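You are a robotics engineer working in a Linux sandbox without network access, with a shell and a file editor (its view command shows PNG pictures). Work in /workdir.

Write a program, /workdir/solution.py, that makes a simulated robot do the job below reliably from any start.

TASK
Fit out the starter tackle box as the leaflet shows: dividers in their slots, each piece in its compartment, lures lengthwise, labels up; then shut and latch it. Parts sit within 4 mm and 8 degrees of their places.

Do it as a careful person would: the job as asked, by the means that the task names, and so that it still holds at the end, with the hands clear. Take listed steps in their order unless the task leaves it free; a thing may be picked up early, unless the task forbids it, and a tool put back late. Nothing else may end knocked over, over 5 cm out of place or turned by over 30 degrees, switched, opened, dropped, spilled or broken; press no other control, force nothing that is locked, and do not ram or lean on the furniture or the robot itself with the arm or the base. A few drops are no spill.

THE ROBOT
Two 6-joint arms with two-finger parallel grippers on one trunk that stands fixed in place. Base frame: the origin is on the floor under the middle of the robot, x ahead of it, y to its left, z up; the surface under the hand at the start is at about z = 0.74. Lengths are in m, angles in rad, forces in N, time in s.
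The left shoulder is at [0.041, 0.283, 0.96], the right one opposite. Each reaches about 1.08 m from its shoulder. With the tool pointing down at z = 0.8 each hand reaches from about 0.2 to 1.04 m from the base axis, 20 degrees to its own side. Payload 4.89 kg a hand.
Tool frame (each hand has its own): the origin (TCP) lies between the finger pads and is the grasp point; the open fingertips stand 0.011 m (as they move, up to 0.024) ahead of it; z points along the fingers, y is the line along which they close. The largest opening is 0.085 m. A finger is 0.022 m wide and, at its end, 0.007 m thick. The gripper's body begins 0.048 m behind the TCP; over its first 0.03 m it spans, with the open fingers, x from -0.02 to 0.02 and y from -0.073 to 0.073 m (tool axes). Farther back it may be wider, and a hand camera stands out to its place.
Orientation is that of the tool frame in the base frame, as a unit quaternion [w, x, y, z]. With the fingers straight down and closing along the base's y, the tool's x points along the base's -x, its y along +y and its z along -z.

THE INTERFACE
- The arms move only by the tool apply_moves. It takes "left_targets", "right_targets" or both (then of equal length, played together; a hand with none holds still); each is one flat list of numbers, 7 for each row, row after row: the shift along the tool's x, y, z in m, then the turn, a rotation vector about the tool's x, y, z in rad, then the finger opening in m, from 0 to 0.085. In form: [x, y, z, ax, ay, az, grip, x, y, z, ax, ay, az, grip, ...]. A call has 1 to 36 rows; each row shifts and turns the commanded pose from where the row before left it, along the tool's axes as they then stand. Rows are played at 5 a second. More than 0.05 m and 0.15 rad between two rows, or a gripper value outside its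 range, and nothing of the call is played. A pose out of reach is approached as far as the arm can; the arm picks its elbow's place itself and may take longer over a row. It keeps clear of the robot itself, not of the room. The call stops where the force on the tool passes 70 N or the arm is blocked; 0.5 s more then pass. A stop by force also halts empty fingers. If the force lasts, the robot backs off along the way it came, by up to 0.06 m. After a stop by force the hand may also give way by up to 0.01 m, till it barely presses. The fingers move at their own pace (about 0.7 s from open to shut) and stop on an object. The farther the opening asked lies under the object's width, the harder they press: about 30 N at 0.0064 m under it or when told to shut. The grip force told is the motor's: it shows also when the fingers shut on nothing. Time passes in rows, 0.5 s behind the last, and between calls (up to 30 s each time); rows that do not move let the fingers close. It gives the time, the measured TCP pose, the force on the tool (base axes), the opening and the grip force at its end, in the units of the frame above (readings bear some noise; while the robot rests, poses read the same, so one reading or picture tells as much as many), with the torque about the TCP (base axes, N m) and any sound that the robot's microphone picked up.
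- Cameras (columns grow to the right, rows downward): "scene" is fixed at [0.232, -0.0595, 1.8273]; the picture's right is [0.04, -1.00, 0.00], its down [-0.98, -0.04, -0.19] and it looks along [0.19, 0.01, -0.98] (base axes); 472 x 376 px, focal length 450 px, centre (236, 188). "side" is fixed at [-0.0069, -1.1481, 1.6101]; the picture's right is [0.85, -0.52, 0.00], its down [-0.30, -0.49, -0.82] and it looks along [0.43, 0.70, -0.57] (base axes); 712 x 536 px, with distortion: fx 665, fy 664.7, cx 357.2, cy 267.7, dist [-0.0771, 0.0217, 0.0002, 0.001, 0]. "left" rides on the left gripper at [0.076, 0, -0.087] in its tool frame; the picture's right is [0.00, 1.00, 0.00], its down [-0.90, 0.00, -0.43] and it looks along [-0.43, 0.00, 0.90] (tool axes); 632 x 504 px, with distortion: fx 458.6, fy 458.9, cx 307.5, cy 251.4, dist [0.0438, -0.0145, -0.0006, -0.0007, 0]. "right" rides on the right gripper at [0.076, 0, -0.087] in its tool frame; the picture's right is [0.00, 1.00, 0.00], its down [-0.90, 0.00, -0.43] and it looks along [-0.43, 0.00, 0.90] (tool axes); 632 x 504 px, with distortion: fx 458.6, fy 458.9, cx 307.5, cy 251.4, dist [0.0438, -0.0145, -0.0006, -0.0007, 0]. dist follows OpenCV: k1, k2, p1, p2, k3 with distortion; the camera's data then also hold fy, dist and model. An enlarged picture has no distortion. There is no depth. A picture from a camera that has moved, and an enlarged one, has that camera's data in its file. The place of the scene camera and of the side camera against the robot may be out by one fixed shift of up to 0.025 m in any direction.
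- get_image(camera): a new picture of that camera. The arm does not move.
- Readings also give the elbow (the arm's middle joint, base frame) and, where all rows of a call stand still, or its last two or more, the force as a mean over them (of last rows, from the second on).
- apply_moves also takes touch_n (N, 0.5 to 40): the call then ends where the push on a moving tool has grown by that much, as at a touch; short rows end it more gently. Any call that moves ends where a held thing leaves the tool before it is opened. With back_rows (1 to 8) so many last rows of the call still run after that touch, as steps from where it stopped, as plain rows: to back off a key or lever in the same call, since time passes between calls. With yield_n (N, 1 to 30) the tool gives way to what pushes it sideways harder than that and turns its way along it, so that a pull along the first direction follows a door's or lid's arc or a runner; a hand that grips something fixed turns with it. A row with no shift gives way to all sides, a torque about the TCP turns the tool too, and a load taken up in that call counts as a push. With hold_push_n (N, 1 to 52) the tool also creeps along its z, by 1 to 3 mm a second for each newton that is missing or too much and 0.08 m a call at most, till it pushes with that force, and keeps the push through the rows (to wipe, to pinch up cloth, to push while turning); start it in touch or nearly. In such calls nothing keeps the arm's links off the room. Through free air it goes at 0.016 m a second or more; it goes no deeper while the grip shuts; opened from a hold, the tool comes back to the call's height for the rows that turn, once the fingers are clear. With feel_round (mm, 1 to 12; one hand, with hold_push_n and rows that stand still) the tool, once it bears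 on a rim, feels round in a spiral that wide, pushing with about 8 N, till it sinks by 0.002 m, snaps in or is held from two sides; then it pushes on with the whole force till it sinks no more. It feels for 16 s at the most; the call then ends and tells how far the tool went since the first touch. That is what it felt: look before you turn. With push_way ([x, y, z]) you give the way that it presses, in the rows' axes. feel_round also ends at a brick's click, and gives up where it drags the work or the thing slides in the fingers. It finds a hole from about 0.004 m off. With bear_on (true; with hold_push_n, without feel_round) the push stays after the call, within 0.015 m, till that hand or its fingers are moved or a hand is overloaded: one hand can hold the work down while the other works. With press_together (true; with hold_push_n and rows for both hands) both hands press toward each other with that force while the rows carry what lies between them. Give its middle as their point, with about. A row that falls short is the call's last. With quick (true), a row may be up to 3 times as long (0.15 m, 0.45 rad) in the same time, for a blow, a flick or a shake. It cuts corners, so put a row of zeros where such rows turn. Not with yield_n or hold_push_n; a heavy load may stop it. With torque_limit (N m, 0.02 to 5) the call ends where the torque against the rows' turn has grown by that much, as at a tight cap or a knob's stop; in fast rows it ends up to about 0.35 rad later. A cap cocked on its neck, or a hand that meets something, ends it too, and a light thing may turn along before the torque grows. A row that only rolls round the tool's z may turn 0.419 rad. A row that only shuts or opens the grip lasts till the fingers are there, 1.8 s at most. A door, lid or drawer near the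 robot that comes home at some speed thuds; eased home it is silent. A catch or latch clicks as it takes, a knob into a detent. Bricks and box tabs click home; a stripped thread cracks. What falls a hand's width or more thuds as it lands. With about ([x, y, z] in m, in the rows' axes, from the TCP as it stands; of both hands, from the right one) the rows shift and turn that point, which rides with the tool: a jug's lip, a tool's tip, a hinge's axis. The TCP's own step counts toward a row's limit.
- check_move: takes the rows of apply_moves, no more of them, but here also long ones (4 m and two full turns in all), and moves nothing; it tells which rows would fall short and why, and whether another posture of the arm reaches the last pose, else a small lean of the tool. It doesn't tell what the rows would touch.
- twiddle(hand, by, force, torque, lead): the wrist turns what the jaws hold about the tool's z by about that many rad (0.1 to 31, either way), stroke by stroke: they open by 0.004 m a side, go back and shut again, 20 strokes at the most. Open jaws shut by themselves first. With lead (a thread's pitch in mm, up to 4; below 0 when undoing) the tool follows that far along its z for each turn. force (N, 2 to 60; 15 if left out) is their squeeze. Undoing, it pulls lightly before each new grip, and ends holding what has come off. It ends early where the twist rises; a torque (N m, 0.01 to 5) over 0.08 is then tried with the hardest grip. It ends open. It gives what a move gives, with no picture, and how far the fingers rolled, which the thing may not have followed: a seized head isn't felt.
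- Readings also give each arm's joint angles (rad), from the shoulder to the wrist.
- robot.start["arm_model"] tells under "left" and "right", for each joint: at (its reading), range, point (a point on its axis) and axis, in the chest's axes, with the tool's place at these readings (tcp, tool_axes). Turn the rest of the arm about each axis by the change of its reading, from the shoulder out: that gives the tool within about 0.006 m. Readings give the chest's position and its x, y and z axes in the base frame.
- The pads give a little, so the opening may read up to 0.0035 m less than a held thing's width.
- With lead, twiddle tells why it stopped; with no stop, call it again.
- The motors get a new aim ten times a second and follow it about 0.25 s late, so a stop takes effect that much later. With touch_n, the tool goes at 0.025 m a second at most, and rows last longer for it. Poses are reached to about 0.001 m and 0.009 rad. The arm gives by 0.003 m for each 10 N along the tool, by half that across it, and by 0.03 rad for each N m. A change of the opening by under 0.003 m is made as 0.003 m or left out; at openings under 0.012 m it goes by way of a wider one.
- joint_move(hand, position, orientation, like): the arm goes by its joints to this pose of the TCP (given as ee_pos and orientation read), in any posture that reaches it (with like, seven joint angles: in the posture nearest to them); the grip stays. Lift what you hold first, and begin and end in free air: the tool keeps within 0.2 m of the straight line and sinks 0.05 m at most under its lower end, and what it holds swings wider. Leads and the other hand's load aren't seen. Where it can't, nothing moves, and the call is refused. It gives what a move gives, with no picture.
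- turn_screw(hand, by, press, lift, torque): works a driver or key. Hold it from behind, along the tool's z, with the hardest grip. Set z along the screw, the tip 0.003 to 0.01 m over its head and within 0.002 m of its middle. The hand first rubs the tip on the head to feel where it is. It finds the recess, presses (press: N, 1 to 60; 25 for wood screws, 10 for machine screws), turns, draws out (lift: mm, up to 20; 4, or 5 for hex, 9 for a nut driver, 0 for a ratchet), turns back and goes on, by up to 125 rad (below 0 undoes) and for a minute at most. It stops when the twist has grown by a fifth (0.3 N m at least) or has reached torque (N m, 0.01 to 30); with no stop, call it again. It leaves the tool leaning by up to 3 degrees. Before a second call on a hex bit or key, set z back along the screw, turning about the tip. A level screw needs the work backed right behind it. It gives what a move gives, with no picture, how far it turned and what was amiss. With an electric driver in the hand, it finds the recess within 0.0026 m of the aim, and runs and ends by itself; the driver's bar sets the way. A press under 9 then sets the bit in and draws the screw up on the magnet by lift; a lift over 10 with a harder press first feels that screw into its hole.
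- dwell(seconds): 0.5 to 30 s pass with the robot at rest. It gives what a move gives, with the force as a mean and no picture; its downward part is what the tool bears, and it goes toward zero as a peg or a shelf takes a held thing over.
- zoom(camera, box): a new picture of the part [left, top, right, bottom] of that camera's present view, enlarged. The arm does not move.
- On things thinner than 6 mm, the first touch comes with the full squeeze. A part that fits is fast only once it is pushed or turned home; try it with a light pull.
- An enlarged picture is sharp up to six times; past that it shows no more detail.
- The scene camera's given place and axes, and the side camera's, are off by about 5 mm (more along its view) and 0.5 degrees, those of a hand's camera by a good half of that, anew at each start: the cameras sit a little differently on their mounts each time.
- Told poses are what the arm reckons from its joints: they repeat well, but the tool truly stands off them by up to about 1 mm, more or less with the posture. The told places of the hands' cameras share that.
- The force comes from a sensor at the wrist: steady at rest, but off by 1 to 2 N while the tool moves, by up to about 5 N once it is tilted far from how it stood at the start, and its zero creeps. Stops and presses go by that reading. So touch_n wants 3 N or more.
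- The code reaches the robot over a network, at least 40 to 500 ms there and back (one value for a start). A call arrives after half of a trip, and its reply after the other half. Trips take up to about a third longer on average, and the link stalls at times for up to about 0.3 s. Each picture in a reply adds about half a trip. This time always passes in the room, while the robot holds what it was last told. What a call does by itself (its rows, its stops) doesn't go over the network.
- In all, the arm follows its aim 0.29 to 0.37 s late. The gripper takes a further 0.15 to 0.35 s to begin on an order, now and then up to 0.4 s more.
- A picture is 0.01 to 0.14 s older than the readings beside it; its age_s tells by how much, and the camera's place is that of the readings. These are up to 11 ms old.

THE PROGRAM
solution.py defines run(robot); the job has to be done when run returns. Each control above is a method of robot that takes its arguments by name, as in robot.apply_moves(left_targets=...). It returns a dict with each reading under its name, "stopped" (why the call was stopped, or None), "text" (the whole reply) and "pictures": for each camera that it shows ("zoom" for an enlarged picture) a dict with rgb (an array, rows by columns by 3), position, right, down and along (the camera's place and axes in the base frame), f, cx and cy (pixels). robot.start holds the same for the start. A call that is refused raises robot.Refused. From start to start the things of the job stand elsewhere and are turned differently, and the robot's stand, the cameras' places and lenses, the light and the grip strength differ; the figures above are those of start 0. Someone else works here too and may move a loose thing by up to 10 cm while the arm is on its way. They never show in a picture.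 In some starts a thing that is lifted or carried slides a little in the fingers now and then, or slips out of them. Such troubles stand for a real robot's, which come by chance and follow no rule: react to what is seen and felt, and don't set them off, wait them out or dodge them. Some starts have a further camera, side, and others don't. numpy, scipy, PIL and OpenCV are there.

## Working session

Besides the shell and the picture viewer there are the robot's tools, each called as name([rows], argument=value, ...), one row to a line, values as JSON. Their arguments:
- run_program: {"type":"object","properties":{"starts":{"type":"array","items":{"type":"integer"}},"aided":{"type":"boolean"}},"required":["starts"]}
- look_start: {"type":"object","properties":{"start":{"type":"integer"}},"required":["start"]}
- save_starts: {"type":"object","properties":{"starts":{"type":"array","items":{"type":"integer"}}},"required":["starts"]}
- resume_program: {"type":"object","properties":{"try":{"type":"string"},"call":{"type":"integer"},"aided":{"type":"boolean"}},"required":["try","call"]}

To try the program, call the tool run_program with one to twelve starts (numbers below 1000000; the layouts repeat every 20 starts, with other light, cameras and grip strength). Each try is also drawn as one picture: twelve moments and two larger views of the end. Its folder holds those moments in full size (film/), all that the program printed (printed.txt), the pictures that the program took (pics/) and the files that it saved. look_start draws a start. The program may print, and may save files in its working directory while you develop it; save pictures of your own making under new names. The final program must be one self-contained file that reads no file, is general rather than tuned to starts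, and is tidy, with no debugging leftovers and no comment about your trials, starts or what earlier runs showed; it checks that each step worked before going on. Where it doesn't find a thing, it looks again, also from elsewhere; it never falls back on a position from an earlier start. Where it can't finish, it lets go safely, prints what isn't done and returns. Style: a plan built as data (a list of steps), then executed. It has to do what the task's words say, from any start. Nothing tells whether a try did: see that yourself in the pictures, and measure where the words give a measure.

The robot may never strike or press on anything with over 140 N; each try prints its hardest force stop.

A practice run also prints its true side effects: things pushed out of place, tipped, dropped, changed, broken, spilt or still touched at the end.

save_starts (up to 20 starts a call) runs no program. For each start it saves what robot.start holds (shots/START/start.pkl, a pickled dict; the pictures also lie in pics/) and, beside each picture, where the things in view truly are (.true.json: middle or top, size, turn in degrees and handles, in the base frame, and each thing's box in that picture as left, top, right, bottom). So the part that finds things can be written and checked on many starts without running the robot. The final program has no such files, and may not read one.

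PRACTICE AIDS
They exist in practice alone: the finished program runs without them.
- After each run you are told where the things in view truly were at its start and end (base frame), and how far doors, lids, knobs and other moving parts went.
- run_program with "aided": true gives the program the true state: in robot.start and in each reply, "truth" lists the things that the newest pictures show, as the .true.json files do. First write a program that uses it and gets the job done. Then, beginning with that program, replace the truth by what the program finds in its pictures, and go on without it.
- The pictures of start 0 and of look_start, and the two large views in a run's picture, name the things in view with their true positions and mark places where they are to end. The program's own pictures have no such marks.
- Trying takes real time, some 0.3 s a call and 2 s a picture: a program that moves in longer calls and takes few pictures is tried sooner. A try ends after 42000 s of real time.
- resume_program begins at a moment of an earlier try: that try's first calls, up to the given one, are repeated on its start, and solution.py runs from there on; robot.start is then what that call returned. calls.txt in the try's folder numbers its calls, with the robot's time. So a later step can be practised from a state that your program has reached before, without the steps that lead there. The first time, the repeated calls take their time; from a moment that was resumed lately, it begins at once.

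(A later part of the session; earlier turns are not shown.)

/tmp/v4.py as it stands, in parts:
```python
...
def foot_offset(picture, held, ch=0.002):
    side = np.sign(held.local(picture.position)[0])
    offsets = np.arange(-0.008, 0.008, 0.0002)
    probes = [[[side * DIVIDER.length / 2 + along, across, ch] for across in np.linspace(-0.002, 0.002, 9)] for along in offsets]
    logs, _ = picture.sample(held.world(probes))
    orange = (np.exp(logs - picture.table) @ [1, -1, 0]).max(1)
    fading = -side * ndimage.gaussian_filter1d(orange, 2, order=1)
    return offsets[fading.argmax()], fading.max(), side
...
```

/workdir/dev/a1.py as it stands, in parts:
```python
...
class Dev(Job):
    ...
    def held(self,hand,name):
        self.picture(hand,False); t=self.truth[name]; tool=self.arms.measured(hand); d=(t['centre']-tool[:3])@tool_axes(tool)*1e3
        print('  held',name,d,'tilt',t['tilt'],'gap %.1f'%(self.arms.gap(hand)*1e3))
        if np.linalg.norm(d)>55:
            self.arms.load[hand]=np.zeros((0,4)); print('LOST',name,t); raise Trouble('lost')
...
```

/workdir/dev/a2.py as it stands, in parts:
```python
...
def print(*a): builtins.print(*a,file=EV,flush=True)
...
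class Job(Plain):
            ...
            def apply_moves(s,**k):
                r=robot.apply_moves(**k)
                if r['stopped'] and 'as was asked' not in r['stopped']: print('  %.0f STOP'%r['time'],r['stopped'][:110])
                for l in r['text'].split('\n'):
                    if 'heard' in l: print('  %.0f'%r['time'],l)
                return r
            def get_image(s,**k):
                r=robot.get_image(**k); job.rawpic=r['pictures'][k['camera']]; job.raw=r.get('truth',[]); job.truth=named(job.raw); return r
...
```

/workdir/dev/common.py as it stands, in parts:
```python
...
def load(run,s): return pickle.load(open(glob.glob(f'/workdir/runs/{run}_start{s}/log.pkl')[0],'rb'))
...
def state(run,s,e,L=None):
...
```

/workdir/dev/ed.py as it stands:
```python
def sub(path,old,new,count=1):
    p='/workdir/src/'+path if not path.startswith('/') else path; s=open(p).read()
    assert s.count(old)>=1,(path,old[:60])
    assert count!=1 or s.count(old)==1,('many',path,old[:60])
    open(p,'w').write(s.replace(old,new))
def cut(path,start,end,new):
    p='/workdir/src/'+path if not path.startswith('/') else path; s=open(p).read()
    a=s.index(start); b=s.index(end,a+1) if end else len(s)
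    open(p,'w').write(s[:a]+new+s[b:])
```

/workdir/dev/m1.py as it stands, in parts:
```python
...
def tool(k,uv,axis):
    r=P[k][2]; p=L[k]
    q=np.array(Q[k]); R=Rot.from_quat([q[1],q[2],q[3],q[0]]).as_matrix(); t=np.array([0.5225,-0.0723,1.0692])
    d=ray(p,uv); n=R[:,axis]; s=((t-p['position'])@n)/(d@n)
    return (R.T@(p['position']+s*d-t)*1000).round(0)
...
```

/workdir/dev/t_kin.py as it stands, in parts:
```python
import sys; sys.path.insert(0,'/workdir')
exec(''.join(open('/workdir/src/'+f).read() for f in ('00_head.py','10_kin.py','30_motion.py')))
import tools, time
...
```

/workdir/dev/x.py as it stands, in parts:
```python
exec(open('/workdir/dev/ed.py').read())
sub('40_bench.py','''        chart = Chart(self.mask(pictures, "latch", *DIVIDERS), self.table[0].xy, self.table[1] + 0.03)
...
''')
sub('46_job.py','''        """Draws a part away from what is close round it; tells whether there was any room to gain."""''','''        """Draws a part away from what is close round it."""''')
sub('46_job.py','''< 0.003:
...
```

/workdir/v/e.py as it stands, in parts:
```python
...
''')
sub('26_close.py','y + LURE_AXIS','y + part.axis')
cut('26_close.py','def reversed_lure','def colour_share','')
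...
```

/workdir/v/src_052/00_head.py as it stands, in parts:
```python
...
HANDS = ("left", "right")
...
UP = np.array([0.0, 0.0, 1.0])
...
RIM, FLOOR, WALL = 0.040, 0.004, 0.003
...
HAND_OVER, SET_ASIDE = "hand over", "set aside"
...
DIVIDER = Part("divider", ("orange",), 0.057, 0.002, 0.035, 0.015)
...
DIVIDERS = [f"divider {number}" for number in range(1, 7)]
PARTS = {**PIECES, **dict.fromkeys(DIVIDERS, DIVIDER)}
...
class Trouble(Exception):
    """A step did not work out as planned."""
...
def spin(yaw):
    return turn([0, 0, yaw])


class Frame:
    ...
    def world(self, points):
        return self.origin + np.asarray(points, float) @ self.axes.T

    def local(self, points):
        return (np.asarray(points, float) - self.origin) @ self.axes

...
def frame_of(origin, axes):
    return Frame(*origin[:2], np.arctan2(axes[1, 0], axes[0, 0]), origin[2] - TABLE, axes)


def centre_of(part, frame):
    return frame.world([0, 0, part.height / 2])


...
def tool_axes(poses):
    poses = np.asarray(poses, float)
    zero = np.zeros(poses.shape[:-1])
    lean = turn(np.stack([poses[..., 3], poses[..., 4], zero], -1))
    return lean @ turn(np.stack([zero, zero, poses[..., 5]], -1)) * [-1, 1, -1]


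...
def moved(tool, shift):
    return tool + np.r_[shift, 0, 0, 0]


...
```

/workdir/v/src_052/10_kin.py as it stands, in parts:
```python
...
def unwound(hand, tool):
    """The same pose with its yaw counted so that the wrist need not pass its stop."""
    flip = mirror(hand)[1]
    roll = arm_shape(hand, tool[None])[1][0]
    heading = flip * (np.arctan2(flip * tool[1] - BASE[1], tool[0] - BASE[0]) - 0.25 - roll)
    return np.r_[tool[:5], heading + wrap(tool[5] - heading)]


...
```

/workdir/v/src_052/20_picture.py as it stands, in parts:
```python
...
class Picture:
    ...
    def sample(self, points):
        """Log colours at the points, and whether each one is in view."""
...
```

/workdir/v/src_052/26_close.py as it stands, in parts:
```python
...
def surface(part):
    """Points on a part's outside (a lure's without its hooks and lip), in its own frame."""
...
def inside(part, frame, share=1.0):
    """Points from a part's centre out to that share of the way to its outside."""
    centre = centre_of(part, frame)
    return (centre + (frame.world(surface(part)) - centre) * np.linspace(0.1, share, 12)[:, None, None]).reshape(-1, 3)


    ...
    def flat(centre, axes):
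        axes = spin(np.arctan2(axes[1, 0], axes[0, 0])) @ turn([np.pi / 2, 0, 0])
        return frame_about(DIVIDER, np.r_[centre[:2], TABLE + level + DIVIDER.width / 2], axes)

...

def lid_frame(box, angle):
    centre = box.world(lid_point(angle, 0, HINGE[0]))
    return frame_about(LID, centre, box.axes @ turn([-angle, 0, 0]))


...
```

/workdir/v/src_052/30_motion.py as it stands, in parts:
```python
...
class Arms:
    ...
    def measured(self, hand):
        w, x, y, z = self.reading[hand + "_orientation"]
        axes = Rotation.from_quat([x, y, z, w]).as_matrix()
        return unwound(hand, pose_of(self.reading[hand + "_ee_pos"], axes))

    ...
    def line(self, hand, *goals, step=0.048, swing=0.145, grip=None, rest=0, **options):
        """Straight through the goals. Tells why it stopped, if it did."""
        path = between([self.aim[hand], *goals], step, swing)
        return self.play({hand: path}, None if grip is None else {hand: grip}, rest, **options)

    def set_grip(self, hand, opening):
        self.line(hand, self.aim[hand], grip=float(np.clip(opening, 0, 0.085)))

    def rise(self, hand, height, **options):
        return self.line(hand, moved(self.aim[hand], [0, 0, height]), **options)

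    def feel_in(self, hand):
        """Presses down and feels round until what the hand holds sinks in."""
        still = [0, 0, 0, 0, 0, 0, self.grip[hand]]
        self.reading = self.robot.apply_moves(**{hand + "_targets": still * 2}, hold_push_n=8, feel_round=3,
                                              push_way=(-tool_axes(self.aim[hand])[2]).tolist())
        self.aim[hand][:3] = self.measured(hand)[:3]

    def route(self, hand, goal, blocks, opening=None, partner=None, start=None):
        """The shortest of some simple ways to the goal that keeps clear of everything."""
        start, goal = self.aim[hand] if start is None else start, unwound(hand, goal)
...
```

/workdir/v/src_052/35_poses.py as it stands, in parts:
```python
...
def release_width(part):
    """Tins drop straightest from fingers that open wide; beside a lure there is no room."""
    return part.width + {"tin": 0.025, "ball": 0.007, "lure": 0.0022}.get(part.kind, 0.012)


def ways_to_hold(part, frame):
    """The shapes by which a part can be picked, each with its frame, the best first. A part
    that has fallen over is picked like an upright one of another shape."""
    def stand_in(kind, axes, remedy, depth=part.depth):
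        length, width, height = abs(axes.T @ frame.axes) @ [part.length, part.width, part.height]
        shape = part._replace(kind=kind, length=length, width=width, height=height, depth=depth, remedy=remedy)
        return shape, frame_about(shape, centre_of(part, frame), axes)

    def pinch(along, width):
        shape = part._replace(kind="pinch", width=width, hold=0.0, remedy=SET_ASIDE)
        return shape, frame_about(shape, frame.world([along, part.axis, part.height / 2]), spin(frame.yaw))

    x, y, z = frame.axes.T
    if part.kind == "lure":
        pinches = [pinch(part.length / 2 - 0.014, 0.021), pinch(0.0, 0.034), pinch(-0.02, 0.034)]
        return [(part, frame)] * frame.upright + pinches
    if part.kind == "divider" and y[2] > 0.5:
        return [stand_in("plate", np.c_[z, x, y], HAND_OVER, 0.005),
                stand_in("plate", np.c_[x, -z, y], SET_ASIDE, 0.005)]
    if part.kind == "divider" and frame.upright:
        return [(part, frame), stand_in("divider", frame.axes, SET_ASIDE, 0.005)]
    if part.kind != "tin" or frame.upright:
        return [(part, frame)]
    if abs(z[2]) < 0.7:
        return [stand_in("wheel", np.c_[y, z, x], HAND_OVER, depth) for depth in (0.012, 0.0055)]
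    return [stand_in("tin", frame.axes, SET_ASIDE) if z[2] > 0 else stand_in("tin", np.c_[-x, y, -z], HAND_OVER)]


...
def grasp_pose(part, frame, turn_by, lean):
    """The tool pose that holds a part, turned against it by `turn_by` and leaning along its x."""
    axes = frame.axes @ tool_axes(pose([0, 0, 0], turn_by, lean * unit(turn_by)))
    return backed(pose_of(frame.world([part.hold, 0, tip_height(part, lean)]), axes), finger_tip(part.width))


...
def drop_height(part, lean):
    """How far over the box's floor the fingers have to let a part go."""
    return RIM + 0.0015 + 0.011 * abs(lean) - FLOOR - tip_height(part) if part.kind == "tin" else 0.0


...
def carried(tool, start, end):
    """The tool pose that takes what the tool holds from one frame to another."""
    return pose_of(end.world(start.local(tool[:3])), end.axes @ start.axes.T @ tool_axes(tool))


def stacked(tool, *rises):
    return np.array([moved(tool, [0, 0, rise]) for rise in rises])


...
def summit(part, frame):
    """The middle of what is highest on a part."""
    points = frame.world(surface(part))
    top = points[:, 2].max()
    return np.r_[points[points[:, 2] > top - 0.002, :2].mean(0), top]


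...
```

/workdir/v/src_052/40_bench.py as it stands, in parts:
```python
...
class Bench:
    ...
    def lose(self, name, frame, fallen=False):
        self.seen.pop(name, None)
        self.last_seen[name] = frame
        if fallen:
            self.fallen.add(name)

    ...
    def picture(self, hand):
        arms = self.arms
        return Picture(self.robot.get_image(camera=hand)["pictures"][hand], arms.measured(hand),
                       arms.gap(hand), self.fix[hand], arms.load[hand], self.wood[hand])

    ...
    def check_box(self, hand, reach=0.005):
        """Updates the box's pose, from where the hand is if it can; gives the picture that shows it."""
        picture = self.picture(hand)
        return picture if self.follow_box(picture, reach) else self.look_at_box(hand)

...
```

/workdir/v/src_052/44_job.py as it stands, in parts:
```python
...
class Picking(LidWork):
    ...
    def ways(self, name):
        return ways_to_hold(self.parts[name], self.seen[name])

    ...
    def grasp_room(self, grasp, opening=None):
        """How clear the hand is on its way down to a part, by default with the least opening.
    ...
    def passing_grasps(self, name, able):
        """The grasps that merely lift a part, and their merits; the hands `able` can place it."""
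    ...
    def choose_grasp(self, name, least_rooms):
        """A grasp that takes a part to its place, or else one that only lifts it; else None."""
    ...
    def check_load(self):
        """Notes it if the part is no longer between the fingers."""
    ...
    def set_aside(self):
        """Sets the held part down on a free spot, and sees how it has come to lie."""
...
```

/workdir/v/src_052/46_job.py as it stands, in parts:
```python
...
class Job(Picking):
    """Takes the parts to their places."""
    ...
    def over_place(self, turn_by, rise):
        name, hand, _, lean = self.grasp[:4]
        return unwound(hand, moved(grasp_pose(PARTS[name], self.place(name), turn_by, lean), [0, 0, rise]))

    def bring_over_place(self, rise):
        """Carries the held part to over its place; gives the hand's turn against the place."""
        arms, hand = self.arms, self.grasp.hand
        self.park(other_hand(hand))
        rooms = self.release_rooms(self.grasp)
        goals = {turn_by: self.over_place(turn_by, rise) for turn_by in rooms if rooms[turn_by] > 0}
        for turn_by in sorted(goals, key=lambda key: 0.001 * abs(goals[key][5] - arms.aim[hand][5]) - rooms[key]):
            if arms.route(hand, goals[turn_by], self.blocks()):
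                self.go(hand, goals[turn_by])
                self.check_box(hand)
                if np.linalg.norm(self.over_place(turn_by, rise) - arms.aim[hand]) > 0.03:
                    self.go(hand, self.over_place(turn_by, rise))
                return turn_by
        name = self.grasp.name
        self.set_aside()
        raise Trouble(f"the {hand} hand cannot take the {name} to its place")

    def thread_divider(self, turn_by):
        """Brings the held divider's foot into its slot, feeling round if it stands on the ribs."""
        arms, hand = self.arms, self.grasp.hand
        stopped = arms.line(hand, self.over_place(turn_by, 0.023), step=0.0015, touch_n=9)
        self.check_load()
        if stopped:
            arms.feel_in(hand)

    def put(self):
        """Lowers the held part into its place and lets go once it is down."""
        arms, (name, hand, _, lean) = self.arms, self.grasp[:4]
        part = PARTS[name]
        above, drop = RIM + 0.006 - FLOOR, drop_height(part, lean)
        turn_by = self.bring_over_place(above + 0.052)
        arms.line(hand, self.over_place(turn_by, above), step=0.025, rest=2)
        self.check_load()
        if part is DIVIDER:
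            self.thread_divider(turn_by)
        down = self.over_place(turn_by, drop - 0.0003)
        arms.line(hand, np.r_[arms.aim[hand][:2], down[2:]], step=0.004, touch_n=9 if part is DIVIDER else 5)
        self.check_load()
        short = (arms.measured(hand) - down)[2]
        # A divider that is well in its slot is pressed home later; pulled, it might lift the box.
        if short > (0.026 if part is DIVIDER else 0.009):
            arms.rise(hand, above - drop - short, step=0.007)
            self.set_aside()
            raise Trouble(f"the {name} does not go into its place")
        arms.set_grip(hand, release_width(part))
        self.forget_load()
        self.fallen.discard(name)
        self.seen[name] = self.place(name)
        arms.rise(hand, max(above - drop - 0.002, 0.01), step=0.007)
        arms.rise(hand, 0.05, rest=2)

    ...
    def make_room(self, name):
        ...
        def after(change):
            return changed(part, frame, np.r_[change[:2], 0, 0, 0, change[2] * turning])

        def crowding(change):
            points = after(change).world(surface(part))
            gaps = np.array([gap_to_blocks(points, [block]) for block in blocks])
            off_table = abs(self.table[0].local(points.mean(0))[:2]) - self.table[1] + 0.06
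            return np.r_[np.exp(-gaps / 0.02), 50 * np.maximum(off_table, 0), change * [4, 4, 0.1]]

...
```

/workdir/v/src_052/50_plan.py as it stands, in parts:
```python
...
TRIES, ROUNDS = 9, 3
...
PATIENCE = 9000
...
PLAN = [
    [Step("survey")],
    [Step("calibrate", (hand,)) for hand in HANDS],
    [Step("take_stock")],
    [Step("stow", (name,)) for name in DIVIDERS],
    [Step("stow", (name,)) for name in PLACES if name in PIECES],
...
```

View /tmp/end.png

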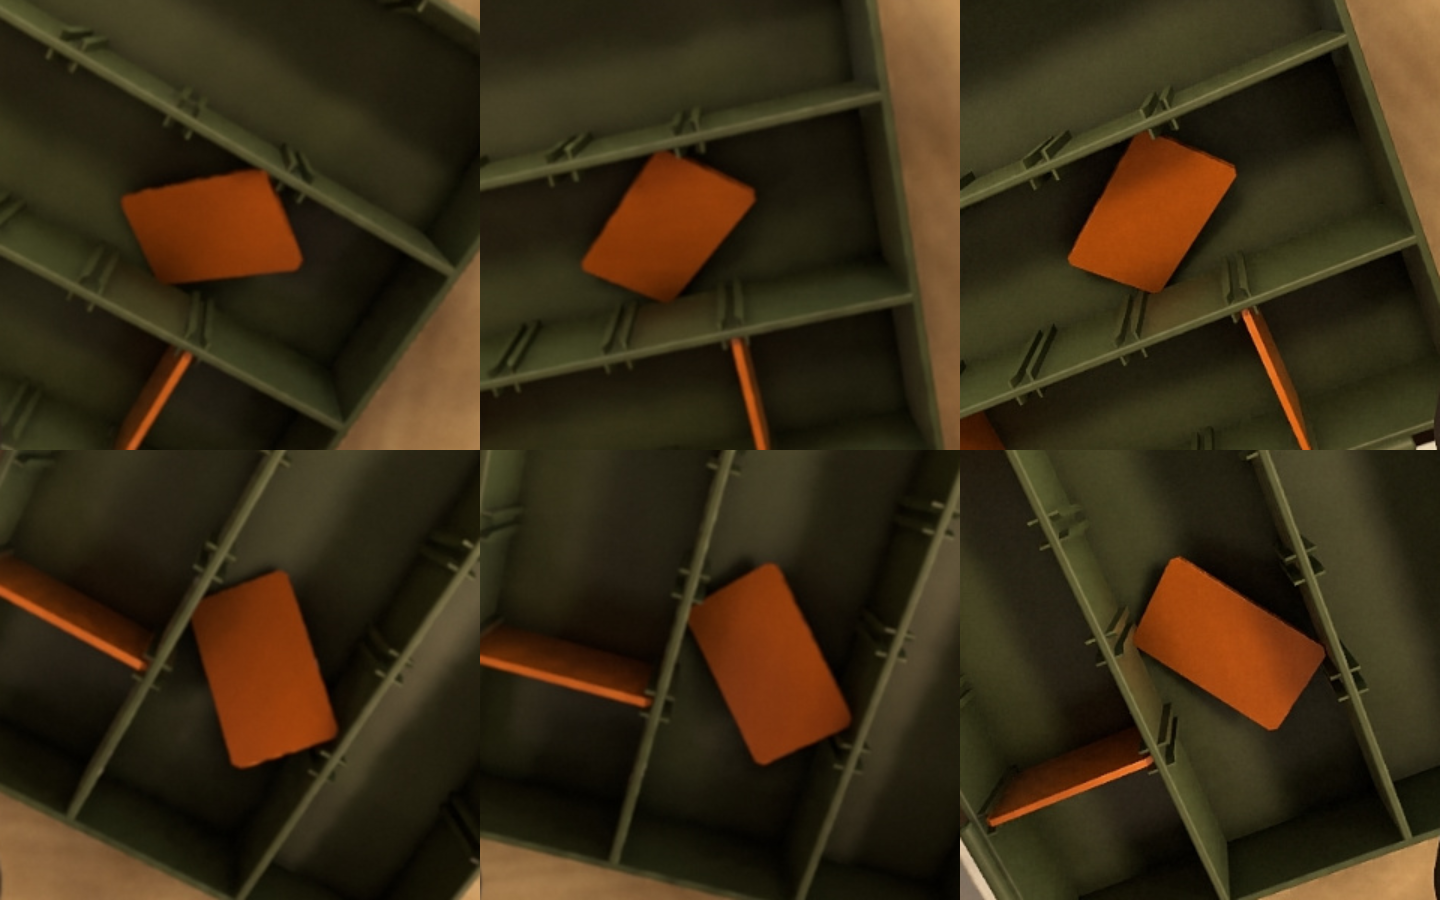

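```bash
cd /workdir && python - <<'E'
import glob,re
from collections import Counter
n=0; C=Counter(); out=[]
for f in sorted(glob.glob('runs/04[4-9]*_start*/events.txt')+glob.glob('runs/05*_start*/events.txt')):
    L=open(f).read().split('\n')
    for i,l in enumerate(L):
        if ' lift divider' in l and 'True' in l: n+=1
        if 'STOP' in l and ('sank' in l or 'felt' in l or 'feel' in l):
            C[re.sub(r'.*hand\): ','',l)[:70]]+=1
            nxt=[x for x in L[i+1:i+6] if 'touch' in x or 'stow' in x][:2]
            out.append((f.split('/')[1],l[:8],nxt))
print(n,C)
for o in out: print(o)
E
sed -n 1,21p runs/054_start339/events.txt | cut -c1-200; awk '$2>225 && $2<292' runs/054_start339/calls.txt | cut -c1-220
```

```text
98 Counter({'it sank and bears again, or is held from two sides; the commanded pose': 23})
('046_start314', '  1938 S', ['  1949 touch 1.4', 'stow bead jar: a divider had to come out for the bead jar'])
('047_start262', '  115 ST', ['  130 touch 1.2', '138 > stow divider 2'])
('047_start265', '  219 ST', ['  234 touch 0.5', '239 > stow divider 4'])
('047_start268', '  1367 S', ['  1382 touch 1.0', 'stow split shot tin: a divider had to come out for the split shot tin'])
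('047_start274', '  124 ST', ['  139 touch 0.3', '148 > stow divider 2'])
('051_start281', '  3010 S', ['stow divider 4: the divider 4 does not go into its place'])
('051_start281', '  3296 S', ['  3310 touch 31.4', 'stow divider 5: the divider 5 does not stand in its slot'])
('051_start286', '  512 ST', ['  526 touch 0.3', '531 > stow divider 3'])
('051_start286', '  843 ST', ['  857 touch 0.3', '861 > stow divider 5'])
('051_start290', '  6652 S', ['  6666 touch 4.4', 'stow divider 5: the divider 5 does not stand in its slot'])
('051_start290', '  8036 S', ['  8049 touch 1.4', 'Not done: stow divider 1, stow divider 2, stow divider 3, stow divider 4, stow divider 5'])
('051_start295', '  237 ST', ['  251 touch 0.0', '260 > stow divider 2'])
('054_start339', '  814 ST', ['  828 touch 0.2', '832 > stow divider 6'])
('054_start339', '  1510 S', ['  1523 touch 0.8', 'stow divider 3: a divider had to come out for the divider 3'])
('054_start339', '  2767 S', ['  2780 touch 0.5', 'stow divider 3: a divider had to come out for the divider 3'])
('054_start339', '  3396 S', ['  3409 touch 0.3', 'stow divider 3: a divider had to come out for the divider 3'])
('054_start339', '  5270 S', ['  5283 touch 0.6', 'stow divider 3: a divider had to come out for the divider 3'])
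('054_start339', '  5906 S', ['  5919 touch 0.4', 'stow divider 3: a divider had to come out for the divider 3'])
('054_start339', '  6554 S', ['  6567 touch 0.5', 'stow divider 3: a divider had to come out for the divider 3'])
('054_start339', '  7196 S', ['  7209 touch 0.3', 'stow divider 3: a divider had to come out for the divider 3'])
('054_start349', '  149 ST', ['  161 touch 0.6', '165 > stow divider 3'])
('054_start349', '  273 ST', ['  285 touch 0.3', '289 > stow divider 6'])
('054_start349', '  315 ST', ['  327 touch 0.5', '331 > stow leader spool'])
0 > survey
11 > calibrate left
33 > calibrate right
56 > take stock
  seen 15 rack [666. 157.] bar None
56 > stow divider 1
  56 pick left divider 0 lean 0  room 6.2
  88 lift divider 1 True 0.6 N
  125 BOX True 4.8 check_box
  132 touch 0.4
137 > stow divider 2
  137 pick left divider 0 lean -0.35  room 5.0
  149 lift divider 2 True 1.2 N
  194 touch -0.1
203 > stow divider 3
  203 pick left divider 0 lean 0 60 room 14.0
  235 lift divider 3 True 0.8 N
  254 BOX True 2.9 check_box
  283 BOX True 6.8 check_box
  291 touch -4.1
stow divider 3: the divider 3 does not stand in its slot
96 226.5 s apply_moves
97 226.6 s get_image
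98 228.4 s apply_moves
99 229.7 s apply_moves
100 231.5 s apply_moves
101 233.1 s apply_moves
102 234.7 s apply_moves
103 236.0 s apply_moves
104 237.6 s apply_moves
105 240.4 s apply_moves
106 245.1 s apply_moves
107 246.7 s apply_moves
108 250.5 s apply_moves
109 254.5 s apply_moves
110 254.6 s get_image
111 256.5 s apply_moves
112 259.1 s apply_moves
113 276.5 s apply_moves
114 277.9 s apply_moves
115 279.2 s apply_moves
116 281.2 s apply_moves
117 282.8 s apply_moves
118 282.9 s get_image
119 284.1 s apply_moves
120 285.4 s apply_moves
121 288.2 s apply_moves
122 290.6 s apply_moves
123 291.5 s apply_moves
```

```bash
cd /workdir && cat > solution.py <<'E'
def run(robot):
    r = robot.start
    print({k: r[k] for k in ("time", "left_ee_pos", "left_wrist_force", "left_moment", "left_finger_gap", "stopped")})
    r = robot.apply_moves(left_targets=[0, 0, 0, 0, 0, 0, 0.0] * 2, hold_push_n=8, feel_round=3, push_way=[0, 0, 1])
    print(r["stopped"]); print(r["text"][:900])
    robot.get_image(camera="left")
E
```

```text
(no output)
```

resume_program(try="054_start339", call=112, aided=true)

```text
start 339: the program ran to its end; ended at 277 s after 2 calls; force stops 0; side effects: kit divider is still touched; picture: runs/055_start339/film.png
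truly, at the start (base frame, m): starter tackle box middle [0.677, -0.099, 0.76], turned -21.0 degrees; divider middle [0.658, 0.24, 0.762], turned -86.0 degrees; divider middle [0.66, 0.206, 0.762], turned -86.0 degrees; divider middle [0.663, 0.172, 0.762], turned -86.0 degrees; divider middle [0.665, 0.139, 0.762], turned -86.0 degrees; divider middle [0.668, 0.105, 0.762], turned -86.0 degrees; divider middle [0.671, 0.071, 0.762], turned -86.0 degrees; leader spool middle [0.469, -0.036, 0.749], turned -151.0 degrees; popper middle [0.431, -0.199, 0.749], turned 76.0 degrees; split shot tin middle [0.458, 0.154, 0.75], turned -27.0 degrees; bead jar middle [0.516, 0.292, 0.754], turned -58.0 degrees; bobber middle [0.677, -0.483, 0.756], turned -50.0 degrees; crankbait middle [0.462, -0.1, 0.748], turned -8.0 degrees; crankbait middle [0.544, -0.418, 0.748], turned 167.0 degrees; cannonball sinker middle [0.619, -0.366, 0.753], turned 8.0 degrees; hook tin middle [0.812, 0.271, 0.75], turned 164.0 degrees
truly, at the end (base frame, m): starter tackle box middle [0.678, -0.103, 0.76], turned -22.0 degrees; divider middle [0.65, -0.026, 0.761], turned -22.0 degrees; divider middle [0.752, -0.069, 0.761], turned -22.0 degrees; divider middle [0.63, -0.083, 0.79], turned -20.0 degrees; divider middle [0.666, 0.136, 0.762], turned -86.0 degrees; divider middle [0.668, 0.102, 0.762], turned -86.0 degrees; divider middle [0.67, 0.068, 0.762], turned -86.0 degrees; leader spool middle [0.469, -0.036, 0.749], turned -151.0 degrees; popper middle [0.431, -0.199, 0.749], turned 76.0 degrees; split shot tin middle [0.458, 0.154, 0.75], turned -27.0 degrees; bead jar middle [0.516, 0.292, 0.754], turned -58.0 degrees; bobber middle [0.677, -0.483, 0.756], turned -50.0 degrees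; crankbait middle [0.462, -0.1, 0.748], turned -8.0 degrees; crankbait middle [0.544, -0.418, 0.748], turned 167.0 degrees; cannonball sinker middle [0.619, -0.366, 0.753], turned 8.0 degrees; hook tin middle [0.812, 0.271, 0.75], turned 164.0 degrees
{'time': 259.1, 'left_ee_pos': [0.6288, -0.0873, 0.8225], 'left_wrist_force': [0.0, 0.5, 0.3], 'left_moment': [-0.09, 0.01, 0.01], 'left_finger_gap': 0.0024, 'stopped': "stopped in row 10 (left hand): the force on the tool changed by as much as was asked; the commanded pose now lies on the row's line, as far along as the tool got"}
None
time: 276.5
left_ee_pos: [0.6284, -0.0868, 0.8128]
left_orientation: [0.007, -0.571, 0.821, 0.005]
left_wrist_force: [-2.8, -1.4, 7.0]
left_mean force: [-0.42, 0.07, 7.51]
left_moment: [0.08, -0.04, 0.08]
left_finger_gap: 0.0024
left_finger_force: 17.9
left_joint angles: [0.557, 0.82, 0.0, 1.269, 2.086, 1.588, 1.773]
left_elbow: [0.32, 0.2499, 1.2499]
right_ee_pos: [0.3993, -0.47, 1.1003]
right_orientation: [0.002, 0.0, 1.0, 0.002]
right_wrist_force: [0.5, 0.8, -0.2]
right_mean force: [0.53, 0.49, -0.37]
right_moment: [-0.09, 0.07, -0.01]
right_finger_gap: 0.0231
right_finger_force: 0.0
right_joint angles: [-0.552, -0.429, 0.0, 2.011, 1.583, 1.566, -0.552]
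right_elbow: [-0.087, -0.3209, 1.346]
left joints allow a turn about the tool's z of: [4.712, -1.222]
the left tool went since the first touch: [-0.0003, 0.0005, -0.0091]
chest position: [-0.0003, -0.0001, 0.96]
chest axes: [[1.0, 0.0,
```

```bash
cd /workdir && python - <<'E'
exec(open('dev/ed.py').read())
sub('26_close.py','''def lid_frame(box, angle):''','''def foot_offset(picture, held):
    """How far along its length a held divider's foot shows from where it should be; 0 if unclear."""
    side = np.sign(held.local(picture.position)[0])
    offsets = np.arange(-0.006, 0.006, 0.0002)
    corner = np.array([[side * DIVIDER.length / 2, across, 0.002] for across in np.linspace(-0.002, 0.002, 9)])
    logs, _ = picture.sample(held.world(corner + offsets[:, None, None] * [1, 0, 0]))
    orange = (np.exp(logs - picture.table) @ [1, -1, 0]).max(1)
    fading = -side * ndimage.gaussian_filter1d(orange, 2, order=1)
    return offsets[fading.argmax()] if fading.max() > 0.02 else 0.0


def lid_frame(box, angle):''')
sub('30_motion.py','''        """Presses down and feels round until what the hand holds sinks in."""''','''        """Presses down and feels round; tells whether what the hand holds has sunk in."""''')
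sub('30_motion.py','''        self.aim[hand][:3] = self.measured(hand)[:3]

    def route''','''        self.aim[hand][:3] = self.measured(hand)[:3]
        return bool(self.reading["stopped"])

    def route''')
sub('35_poses.py','''def stacked(tool''','''def tool_frame(tool):
    return frame_of(tool[:3], tool_axes(tool))


def stacked(tool''')
sub('46_job.py','''        return unwound(hand, moved(grasp_pose(PARTS[name], self.place(name), turn_by, lean), [0, 0, rise]))
''','''        return unwound(hand, moved(grasp_pose(self.load.shape, self.place(name), turn_by, lean), [0, 0, rise]))

    def sight_divider(self, picture, turn_by):
        """Notes from a picture how far off its middle the fingers hold the divider."""
        place = self.place(self.grasp.name)
        centred = grasp_pose(DIVIDER, place, turn_by, self.grasp.lean)
        offset = foot_offset(picture, place.carried(tool_frame(centred), tool_frame(picture.tool)))
        self.load = self.load._replace(shape=DIVIDER._replace(hold=-offset))
''')
sub('46_job.py','''                self.check_box(hand)
                if np.linalg''','''                picture = self.check_box(hand)
                if self.grasp.name in DIVIDERS:
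                    self.sight_divider(picture, turn_by)
                if np.linalg''')
cut('46_job.py','    def thread_divider','        arms.set_grip(hand, release_width(part))','''    def thread_divider(self, turn_by):
        """Brings the held divider's foot into its slot, feeling round if it stands on the ribs.
        Tells whether it has gone in."""
        arms, hand = self.arms, self.grasp.hand
        stopped = arms.line(hand, self.over_place(turn_by, 0.023), step=0.0015, touch_n=9)
        self.check_load()
        return not stopped or arms.feel_in(hand)

    def put(self):
        """Lowers the held part into its place and lets go once it is down."""
        arms, (name, hand, _, lean) = self.arms, self.grasp[:4]
        part = PARTS[name]
        above, drop = RIM + 0.006 - FLOOR, drop_height(part, lean)
        turn_by = self.bring_over_place(above + 0.052)
        arms.line(hand, self.over_place(turn_by, above), step=0.025, rest=2)
        self.check_load()
        down = self.over_place(turn_by, drop - 0.0003)
        entered = part is not DIVIDER or self.thread_divider(turn_by)
        if entered:
            arms.line(hand, np.r_[arms.aim[hand][:2], down[2:]], step=0.004, touch_n=9 if part is DIVIDER else 5)
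        self.check_load()
        short = (arms.measured(hand) - down)[2]
        # A divider that is well in its slot is pressed home later; pulled, it might lift the box.
        if not entered or short > (0.026 if part is DIVIDER else 0.009):
            arms.rise(hand, above + 0.03 - drop - short, step=0.007)
            self.set_aside()
            raise Trouble(f"the {name} does not go into its place")
''')
E
grep -n "def carried" -A3 src/35_poses.py; grep -n "def gap_to_block" -A14 src/10_kin.py; grep -n "def wall_blocks" -A12 src/*.py; grep -n "def inside" -A12 src/*.py;  grep -n "def changed" -A10 src/*.py; grep -n "def surface" -A22 src/*.py; grep -n "def hand_shape" -A22 src/*.py
```

```text
101:def carried(tool, start, end):
102-    """The tool pose that takes what the tool holds from one frame to another."""
103-    return pose_of(end.world(start.local(tool[:3])), end.axes @ start.axes.T @ tool_axes(tool))
104-
71:def gap_to_block(balls, block):
72-    over = abs((balls[..., :3] - block.centre) @ block.axes) - block.half
73-    distance = np.linalg.norm(np.maximum(over, 0), axis=-1) + np.minimum(over.max(-1), 0)
74-    return (distance - balls[..., 3]).min(-1)
75-
76-
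77:def gap_to_blocks(points, blocks):
78-    balls = np.concatenate([points, np.zeros_like(points[..., :1])], -1)
79-    return np.min([gap_to_block(balls, block) for block in blocks], axis=0)
80-
81-
82-def gap_between(balls, others):
83-    distance = np.linalg.norm(balls[..., None, :3] - others[..., None, :, :3], axis=-1)
84-    return (distance - balls[..., None, 3] - others[..., None, :, 3]).min((-1, -2))
85-
86-
87-def unwound(hand, tool):
88-    """The same pose with its yaw counted so that the wrist need not pass its stop."""
89-    flip = mirror(hand)[1]
90-    roll = arm_shape(hand, tool[None])[1][0]
91-    heading = flip * (np.arctan2(flip * tool[1] - BASE[1], tool[0] - BASE[0]) - 0.25 - roll)
src/10_kin.py:121:def wall_blocks(box):
src/10_kin.py-122-    """The box's walls and ribs one by one, for fingers that reach inside."""
src/10_kin.py-123-    half_u, half_v = BOX_HALF - WALL / 2
src/10_kin.py-124-    lines = (-half_v, -0.0305, 0.0305, half_v)
src/10_kin.py-125-    walls = [([0, v], [half_u, WALL / 2]) for v in lines] + [([u, 0], [WALL / 2, half_v]) for u in (-half_u, half_u)]
src/10_kin.py-126-    walls += [([u, v], [0.003, 0.0045]) for u, v in product(SLOTS.values(), lines)]
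src/10_kin.py-127-    return [Block("wall", box.world([*middle, RIM / 2]), box.axes, np.array([*half, RIM / 2]))
src/10_kin.py-128-            for middle, half in walls]
src/10_kin.py-129-
src/10_kin.py-130-
src/10_kin.py-131-def leaflet_blocks(leaflet):
src/10_kin.py-132-    """The sloping sheet, and the stand behind it in steps."""
src/10_kin.py-133-    half, slope = LEAFLET_WIDTH / 2, turn([0, LEAFLET_LEAN, 0])
src/26_close.py:30:def inside(part, frame, share=1.0):
src/26_close.py-31-    """Points from a part's centre out to that share of the way to its outside."""
src/26_close.py-32-    centre = centre_of(part, frame)
src/26_close.py-33-    return (centre + (frame.world(surface(part)) - centre) * np.linspace(0.1, share, 12)[:, None, None]).reshape(-1, 3)
src/26_close.py-34-
src/26_close.py-35-
src/26_close.py-36-def silhouette(picture, points, count=56):
src/26_close.py-37-    """Evenly spread points of a convex body's outline, and the outward directions there."""
src/26_close.py-38-    pixels = picture.project(points).astype(np.float32)
src/26_close.py-39-    corners = cv2.convexHull(pixels, returnPoints=False).ravel()
src/26_close.py-40-    corners = np.r_[corners, corners[0]]
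src/26_close.py-41-    run = np.r_[0, np.cumsum(np.linalg.norm(np.diff(pixels[corners], axis=0), axis=1))]
src/26_close.py-42-    spots = (np.arange(count) + 0.5) * run[-1] / count
src/26_close.py:55:def changed(part, frame, change):
src/26_close.py-56-    return frame_about(part, centre_of(part, frame) + change[:3], turn(change[3:]) @ frame.axes)
src/26_close.py-57-
src/26_close.py-58-
src/26_close.py-59-def seen_mean(values, free, least=0.6):
src/26_close.py-60-    """The mean over what is in view, lowered if that is less than the share `least`."""
src/26_close.py-61-    return (values * free).sum(-1) / np.maximum(free.sum(-1), least * free.shape[-1])
src/26_close.py-62-
src/26_close.py-63-
src/26_close.py-64-def colour_step(picture, part, inner, outer):
src/26_close.py-65-    """How clearly the part's colour ends between pairs of points (1 is clear), and
src/26_close.py:13:def surface(part):
src/26_close.py-14-    """Points on a part's outside (a lure's without its hooks and lip), in its own frame."""
src/26_close.py-15-    half = np.array([part.length, part.width, part.height]) / 2
src/26_close.py-16-    if part.kind == "divider":
src/26_close.py-17-        points = np.array(list(product((-1, 1), repeat=3))) * half
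src/26_close.py-18-    elif part.kind == "tin":
src/26_close.py-19-        points = np.array([[x, y, z] for x, y in circle(half[0]) for z in (-half[2], half[2])])
src/26_close.py-20-    elif part.kind == "ball":
src/26_close.py-21-        points = half[[0, 0, 0]] * [[x, y, np.sin(up)]
src/26_close.py-22-                                    for up in np.linspace(-1.5, 1.5, 21) for x, y in circle(np.cos(up))]
src/26_close.py-23-    else:
src/26_close.py-24-        places, radii = np.array(LURE_BODIES[part.length]) / 1000
src/26_close.py-25-        points = np.array([[x, y + part.axis, z * half[2] / radii.max()]
src/26_close.py-26-                           for x, radius in zip(places, radii) for y, z in circle(radius, 16)])
src/26_close.py-27-    return points + [0, 0, half[2]]
src/26_close.py-28-
src/26_close.py-29-
src/26_close.py-30-def inside(part, frame, share=1.0):
src/26_close.py-31-    """Points from a part's centre out to that share of the way to its outside."""
src/26_close.py-32-    centre = centre_of(part, frame)
src/26_close.py-33-    return (centre + (frame.world(surface(part)) - centre) * np.linspace(0.1, share, 12)[:, None, None]).reshape(-1, 3)
src/26_close.py-34-
src/26_close.py-35-
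src/10_kin.py:49:def hand_shape(opening):
src/10_kin.py-50-    """Balls (x, y, z, radius) in the tool frame that cover the gripper and its camera."""
src/10_kin.py-51-    half, tip = opening / 2, finger_tip(opening)
src/10_kin.py-52-    balls = [(0, 0, -0.085, 0.038), (0.079, 0, -0.097, 0.030), (0.052, 0, -0.115, 0.022),
src/10_kin.py-53-             (-0.044, 0, -0.096, 0.030)]
src/10_kin.py-54-    balls += [(0, 0, z, 0.043) for z in (-0.125, -0.160, -0.195)]
src/10_kin.py-55-    balls += [(0, 0, z, 0.052) for z in (-0.230, -0.265)]
src/10_kin.py-56-    for s in (-1, 1):
src/10_kin.py-57-        knuckle = np.array([0, s * (half + 0.019), tip - 0.052, 0.013])
src/10_kin.py-58-        crank = np.array([0, s * 0.056, -0.064 - 0.28 * opening, 0.016])
src/10_kin.py-59-        balls += [knuckle + (crank - knuckle) * t for t in (0, 0.35, 0.7, 1)]
src/10_kin.py-60-        balls += [(x, s * (half + 0.004), tip - z, 0.0045)
src/10_kin.py-61-                  for x in (-0.007, 0.007) for z in (0.0045, 0.013, 0.021, 0.031)]
src/10_kin.py-62-        balls += [(0, s * (half + 0.007), tip - z, 0.007) for z in (0.011, 0.021, 0.031)]
src/10_kin.py-63-    return np.array(balls)
src/10_kin.py-64-
src/10_kin.py-65-
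src/10_kin.py-66-def placed(balls, poses):
src/10_kin.py-67-    centres = poses[:, None, :3] + np.einsum("nij,kj->nki", tool_axes(poses), balls[:, :3])
src/10_kin.py-68-    return np.dstack([centres, np.broadcast_to(balls[:, 3], centres.shape[:2])])
src/10_kin.py-69-
src/10_kin.py-70-
src/10_kin.py-71-def gap_to_block(balls, block):
```

```bash
cd /workdir && python - <<'E'
exec(open('dev/ed.py').read())
sub('35_poses.py','''    """The middle of what is highest on a part."""
    points = frame.world(surface(part))
''','''    """The middle of what is highest on a part, or of a divider that lies nearly flat."""
    if part.kind == "divider" and frame.axes[2, 1] > 0.9:
        return centre_of(part, frame) + UP * part.width / 2
    points = frame.world(surface(part))
''')
sub('46_job.py','''            points = after(change).world(surface(part))
            gaps''','''            points = inside(part, after(change)) if name in DIVIDERS else after(change).world(surface(part))
            gaps''')
E
cat > dev/r5.py <<'E'
_i2=Job.__init__
def _rig(self,robot):
    _i2(self,robot); self.lose('divider 3',self.place('divider 3'),True)
Job.__init__=_rig; PLAN[1:]=[]; PATIENCE=1500; ROUNDS=1
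E
python dev/mkres.py 054 339 "stow divider 3#1" dev/r5.py; tail -5 solution.py | cut -c1-200; grep -n "^_k=\|^PLAN\[:\]" solution.py
```

```text
054_start339 call 369
PLAN[:]=[PLAN[_k][list(map(describe,PLAN[_k])).index(ST['first']):]]+PLAN[_k+1:]
_i2=Job.__init__
def _rig(self,robot):
    _i2(self,robot); self.lose('divider 3',self.place('divider 3'),True)
Job.__init__=_rig; PLAN[1:]=[]; PATIENCE=1500; ROUNDS=1
2809:_k=[k for k,st in enumerate(PLAN) if ST['first'] in map(describe,st)][min(ST['nth'],1)]
2810:PLAN[:]=[PLAN[_k][list(map(describe,PLAN[_k])).index(ST['first']):]]+PLAN[_k+1:]
```

```bash
cd /workdir && sed -i "s/\[min(ST\['nth'\],1)\]/[-1 if ST['nth'] else 0]/" dev/mkres.py && sed -i 's/PLAN\[1:\]=\[\]/PLAN[:]=[PLAN[0][:1]]/' dev/r5.py && python dev/mkres.py 054 339 "stow divider 3#1" dev/r5.py && python -c "exec(open('solution.py').read()); print(PLAN)"
```

```text
054_start339 call 369
```

resume_program(try="054_start339", call=369, aided=true)

```text
start 339: the program ran to its end; ended at 1507 s after 196 calls; force stops 0; side effects: none; picture: runs/056_start339/film.png
truly, at the start (base frame, m): starter tackle box middle [0.677, -0.099, 0.76], turned -21.0 degrees; divider middle [0.658, 0.24, 0.762], turned -86.0 degrees; divider middle [0.66, 0.206, 0.762], turned -86.0 degrees; divider middle [0.663, 0.172, 0.762], turned -86.0 degrees; divider middle [0.665, 0.139, 0.762], turned -86.0 degrees; divider middle [0.668, 0.105, 0.762], turned -86.0 degrees; divider middle [0.671, 0.071, 0.762], turned -86.0 degrees; leader spool middle [0.469, -0.036, 0.749], turned -151.0 degrees; popper middle [0.431, -0.199, 0.749], turned 76.0 degrees; split shot tin middle [0.458, 0.154, 0.75], turned -27.0 degrees; bead jar middle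 [0.516, 0.292, 0.754], turned -58.0 degrees; bobber middle [0.677, -0.483, 0.756], turned -50.0 degrees; crankbait middle [0.462, -0.1, 0.748], turned -8.0 degrees; crankbait middle [0.544, -0.418, 0.748], turned 167.0 degrees; cannonball sinker middle [0.619, -0.366, 0.753], turned 8.0 degrees; hook tin middle [0.812, 0.271, 0.75], turned 164.0 degrees
truly, at the end (base frame, m): starter tackle box middle [0.667, -0.126, 0.76], turned -20.0 degrees; divider middle [0.635, -0.051, 0.761], turned -20.0 degrees; divider middle [0.74, -0.088, 0.761], turned -20.0 degrees; divider middle [0.633, -0.114, 0.755], turned 63.0 degrees; divider middle [0.525, -0.248, 0.757], turned 0.0 degrees; divider middle [0.629, -0.178, 0.761], turned -20.0 degrees; divider middle [0.698, -0.203, 0.761], turned -20.0 degrees; leader spool middle [0.469, -0.036, 0.749], turned -151.0 degrees; popper middle [0.431, -0.199, 0.749], turned 76.0 degrees; split shot tin middle [0.458, 0.154, 0.75], turned -27.0 degrees; bead jar middle [0.516, 0.292, 0.754], turned -58.0 degrees; bobber middle [0.677, -0.483, 0.756], turned -50.0 degrees; crankbait middle [0.462, -0.1, 0.748], turned -8.0 degrees; crankbait middle [0.544, -0.418, 0.748], turned 167.0 degrees; cannonball sinker middle [0.619, -0.366, 0.753], turned 8.0 degrees; hook tin middle [0.812, 0.271, 0.75], turned 164.0 degrees
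```

```bash
cd /workdir; cut -c1-190 $(ls -d runs/056*)/events.txt
```

```text
908 > stow divider 3
  929 all divider 3 [-0.4 -0.5  3.7] tilt 80 true 77 box [-36.8  -1.   18.7] plate
make room round the divider 3: there is none to gain
929 > take out divider 4
  929 pick right divider 0 lean 0  room 16.9
  976 lift divider 4 False 1.1 N
take out divider 4: the fingers missed the divider 4
  998 ALLERR divider 4 [-1.7 -1.6  5.4] tilt 4 true 0 box [17.9 -2.1 26.4] divider
  998 pick right divider 0 lean 0  room 15.3
  1022 lift divider 4 True 0.2 N
  1025 set aside
  1056 all divider 4 [-0.4  0.8 -0.6] tilt 1 true 0 box [ -82.1 -189.2   16.4] divider
  1056 drag divider 3 [36.3 -6.7  0. ] 0
  1074 touch 1.3
1086 > take out divider 3
  1105 all divider 3 [-1.   0.7  1.7] tilt 87 true 88 box [-36.9  -0.2  16.7] plate
  1105 drag divider 3 [0.4 9.8 0. ] 8
  1134 touch 2.2
take out divider 3: the divider 3 had to be drawn clear
  1161 all divider 3 [-0.8  0.4  1.9] tilt 79 true 76 box [-36.4  -0.5  16.9] plate
  1161 drag divider 3 [-0.7  0.5  0. ] 12
  1188 touch 0.6
take out divider 3: the divider 3 had to be drawn clear
  1214 all divider 3 [-0.9  0.1  2.2] tilt 75 true 72 box [-36.7  -0.4  17.2] plate
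  1214 pick right plate 1 lean -0.35  room 0.9
take out divider 3: the fingers missed the divider 3
  1260 all divider 3 [-0.8  0.2  1.9] tilt 80 true 77 box [-36.4  -0.3  16.9] plate
  1260 drag divider 3 [-0.5 -8.1  0. ] 5
  1292 touch 1.7
take out divider 3: the divider 3 had to be drawn clear
  1300 BOX True 5.3 look_at_box
  1318 all divider 3 [-0.8  0.7  2.3] tilt 78 true 74 box [-36.5  -0.3  17.3] plate
  1318 pick right plate 1 lean -0.35  room 0.6
take out divider 3: the fingers missed the divider 3
  1363 all divider 3 [-0.2  0.3  1.8] tilt 78 true 74 box [-36.8  -0.2  16.8] plate
  1363 pick left plate 1 lean 0.35  room 0.8
take out divider 3: the fingers missed the divider 3
  1419 all divider 3 [-0.1 -0.4  3.3] tilt 79 true 74 box [-36.4  -0.5  18.3] plate
  1419 drag divider 3 [-0.5 -9.1  0. ] 5
  1438 touch -0.1
take out divider 3: the divider 3 had to be drawn clear
  1446 BOX True 6.0 look_at_box
  1465 all divider 3 [-0.5 -0.2  3.2] tilt 79 true 75 box [-37.1  -0.9  18.2] plate
  1465 drag divider 3 [ -0.3 -12.5   0. ] 5
  1496 touch 2.3
take out divider 3: the divider 3 had to be drawn clear
1507 > stow divider 4
stow divider 3: a divider had to come out for the divider 3
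Not done: stow divider 3
```

```bash
cd /workdir && python - <<'E'
exec(open('dev/ed.py').read())
sub('35_poses.py','''        return [stand_in("plate", np.c_[z, x, y], HAND_OVER, 0.005),
                stand_in("plate", np.c_[x, -z, y], SET_ASIDE, 0.005)]
''','''        others = [stand_in("plate", np.c_[x, -z, y] @ spin(yaw), SET_ASIDE, 0.005) for yaw in (0, 0.75, -0.75)]
        return [stand_in("plate", np.c_[z, x, y], HAND_OVER, 0.005), *others]
''')
E
cat > /tmp/w2.py <<'E'
exec(open('/workdir/dev/common.py').read())
L=load('054',339)
for t0 in (311,361,406,488,928):
    e=[e for e in L if e['time']>t0+.9 and 'divider 3' in e['seen']][0]
    job=state('054',339,e,L); n='divider 3'; job.fallen.add(n)
    print(e['time'],job.box.local(centre_of(DIVIDER,job.seen[n]))*1e3,'len dir',job.seen[n].axes[:,0]@job.box.axes,[ (round(s.width*1e3),round(max(job.grasp_room(g) for _,g in job.passing_grasps(n,HANDS) if g.way==k)*1e3,1)) for k,(s,f) in enumerate(job.ways(n))], job.choose_grasp(n,(.004,.0005)))
E
python /tmp/w2.py
```

```text
977.0 [-36.66  -0.35  18.92] len dir [ 0.77  0.59 -0.23] [(57, np.float64(-2.7)), (35, np.float64(0.0)), (64, np.float64(12.6)), (64, -1000.0)] Grasp(name='divider 3', hand='right', turn=0, lean=0, way=2, fork=None, lid=np.float64(2.3736477827122884))
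977.0 [-36.66  -0.35  18.92] len dir [ 0.77  0.59 -0.23] [(57, np.float64(-2.7)), (35, np.float64(0.0)), (64, np.float64(12.6)), (64, -1000.0)] Grasp(name='divider 3', hand='right', turn=0, lean=0, way=2, fork=None, lid=np.float64(2.3736477827122884))
977.0 [-36.66  -0.35  18.92] len dir [ 0.77  0.59 -0.23] [(57, np.float64(-2.7)), (35, np.float64(0.0)), (64, np.float64(12.6)), (64, -1000.0)] Grasp(name='divider 3', hand='right', turn=0, lean=0, way=2, fork=None, lid=np.float64(2.3736477827122884))
977.0 [-36.66  -0.35  18.92] len dir [ 0.77  0.59 -0.23] [(57, np.float64(-2.7)), (35, np.float64(0.0)), (64, np.float64(12.6)), (64, -1000.0)] Grasp(name='divider 3', hand='right', turn=0, lean=0, way=2, fork=None, lid=np.float64(2.3736477827122884))
977.0 [-36.66  -0.35  18.92] len dir [ 0.77  0.59 -0.23] [(57, np.float64(-2.7)), (35, np.float64(0.0)), (64, np.float64(12.6)), (64, -1000.0)] Grasp(name='divider 3', hand='right', turn=0, lean=0, way=2, fork=None, lid=np.float64(2.3736477827122884))
```

```bash
cd /workdir && sed -i 's/PATIENCE=1500/PATIENCE=1200/' dev/r5.py && python dev/mkres.py 054 339 "stow divider 3#1" dev/r5.py
```

```text
054_start339 call 369
```

resume_program(try="054_start339", call=369, aided=true)

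```text
start 339: the program ran to its end; ended at 1074 s after 72 calls; force stops 0; side effects: none; picture: runs/057_start339/film.png
truly, at the start (base frame, m): starter tackle box middle [0.677, -0.099, 0.76], turned -21.0 degrees; divider middle [0.658, 0.24, 0.762], turned -86.0 degrees; divider middle [0.66, 0.206, 0.762], turned -86.0 degrees; divider middle [0.663, 0.172, 0.762], turned -86.0 degrees; divider middle [0.665, 0.139, 0.762], turned -86.0 degrees; divider middle [0.668, 0.105, 0.762], turned -86.0 degrees; divider middle [0.671, 0.071, 0.762], turned -86.0 degrees; leader spool middle [0.469, -0.036, 0.749], turned -151.0 degrees; popper middle [0.431, -0.199, 0.749], turned 76.0 degrees; split shot tin middle [0.458, 0.154, 0.75], turned -27.0 degrees; bead jar middle [0.516, 0.292, 0.754], turned -58.0 degrees; bobber middle [0.677, -0.483, 0.756], turned -50.0 degrees; crankbait middle [0.462, -0.1, 0.748], turned -8.0 degrees; crankbait middle [0.544, -0.418, 0.748], turned 167.0 degrees; cannonball sinker middle [0.619, -0.366, 0.753], turned 8.0 degrees; hook tin middle [0.812, 0.271, 0.75], turned 164.0 degrees
truly, at the end (base frame, m): starter tackle box middle [0.672, -0.104, 0.76], turned -23.0 degrees; divider middle [0.644, -0.027, 0.761], turned -23.0 degrees; divider middle [0.746, -0.07, 0.761], turned -23.0 degrees; divider middle [0.621, -0.083, 0.761], turned -23.0 degrees; divider middle [0.688, -0.112, 0.761], turned -23.0 degrees; divider middle [0.631, -0.154, 0.761], turned -23.0 degrees; divider middle [0.698, -0.182, 0.761], turned -23.0 degrees; leader spool middle [0.469, -0.036, 0.749], turned -151.0 degrees; popper middle [0.431, -0.199, 0.749], turned 76.0 degrees; split shot tin middle [0.458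, 0.154, 0.75], turned -27.0 degrees; bead jar middle [0.516, 0.292, 0.754], turned -58.0 degrees; bobber middle [0.677, -0.483, 0.756], turned -50.0 degrees; crankbait middle [0.462, -0.1, 0.748], turned -8.0 degrees; crankbait middle [0.544, -0.418, 0.748], turned 167.0 degrees; cannonball sinker middle [0.619, -0.366, 0.753], turned 8.0 degrees; hook tin middle [0.812, 0.271, 0.75], turned 164.0 degrees
```

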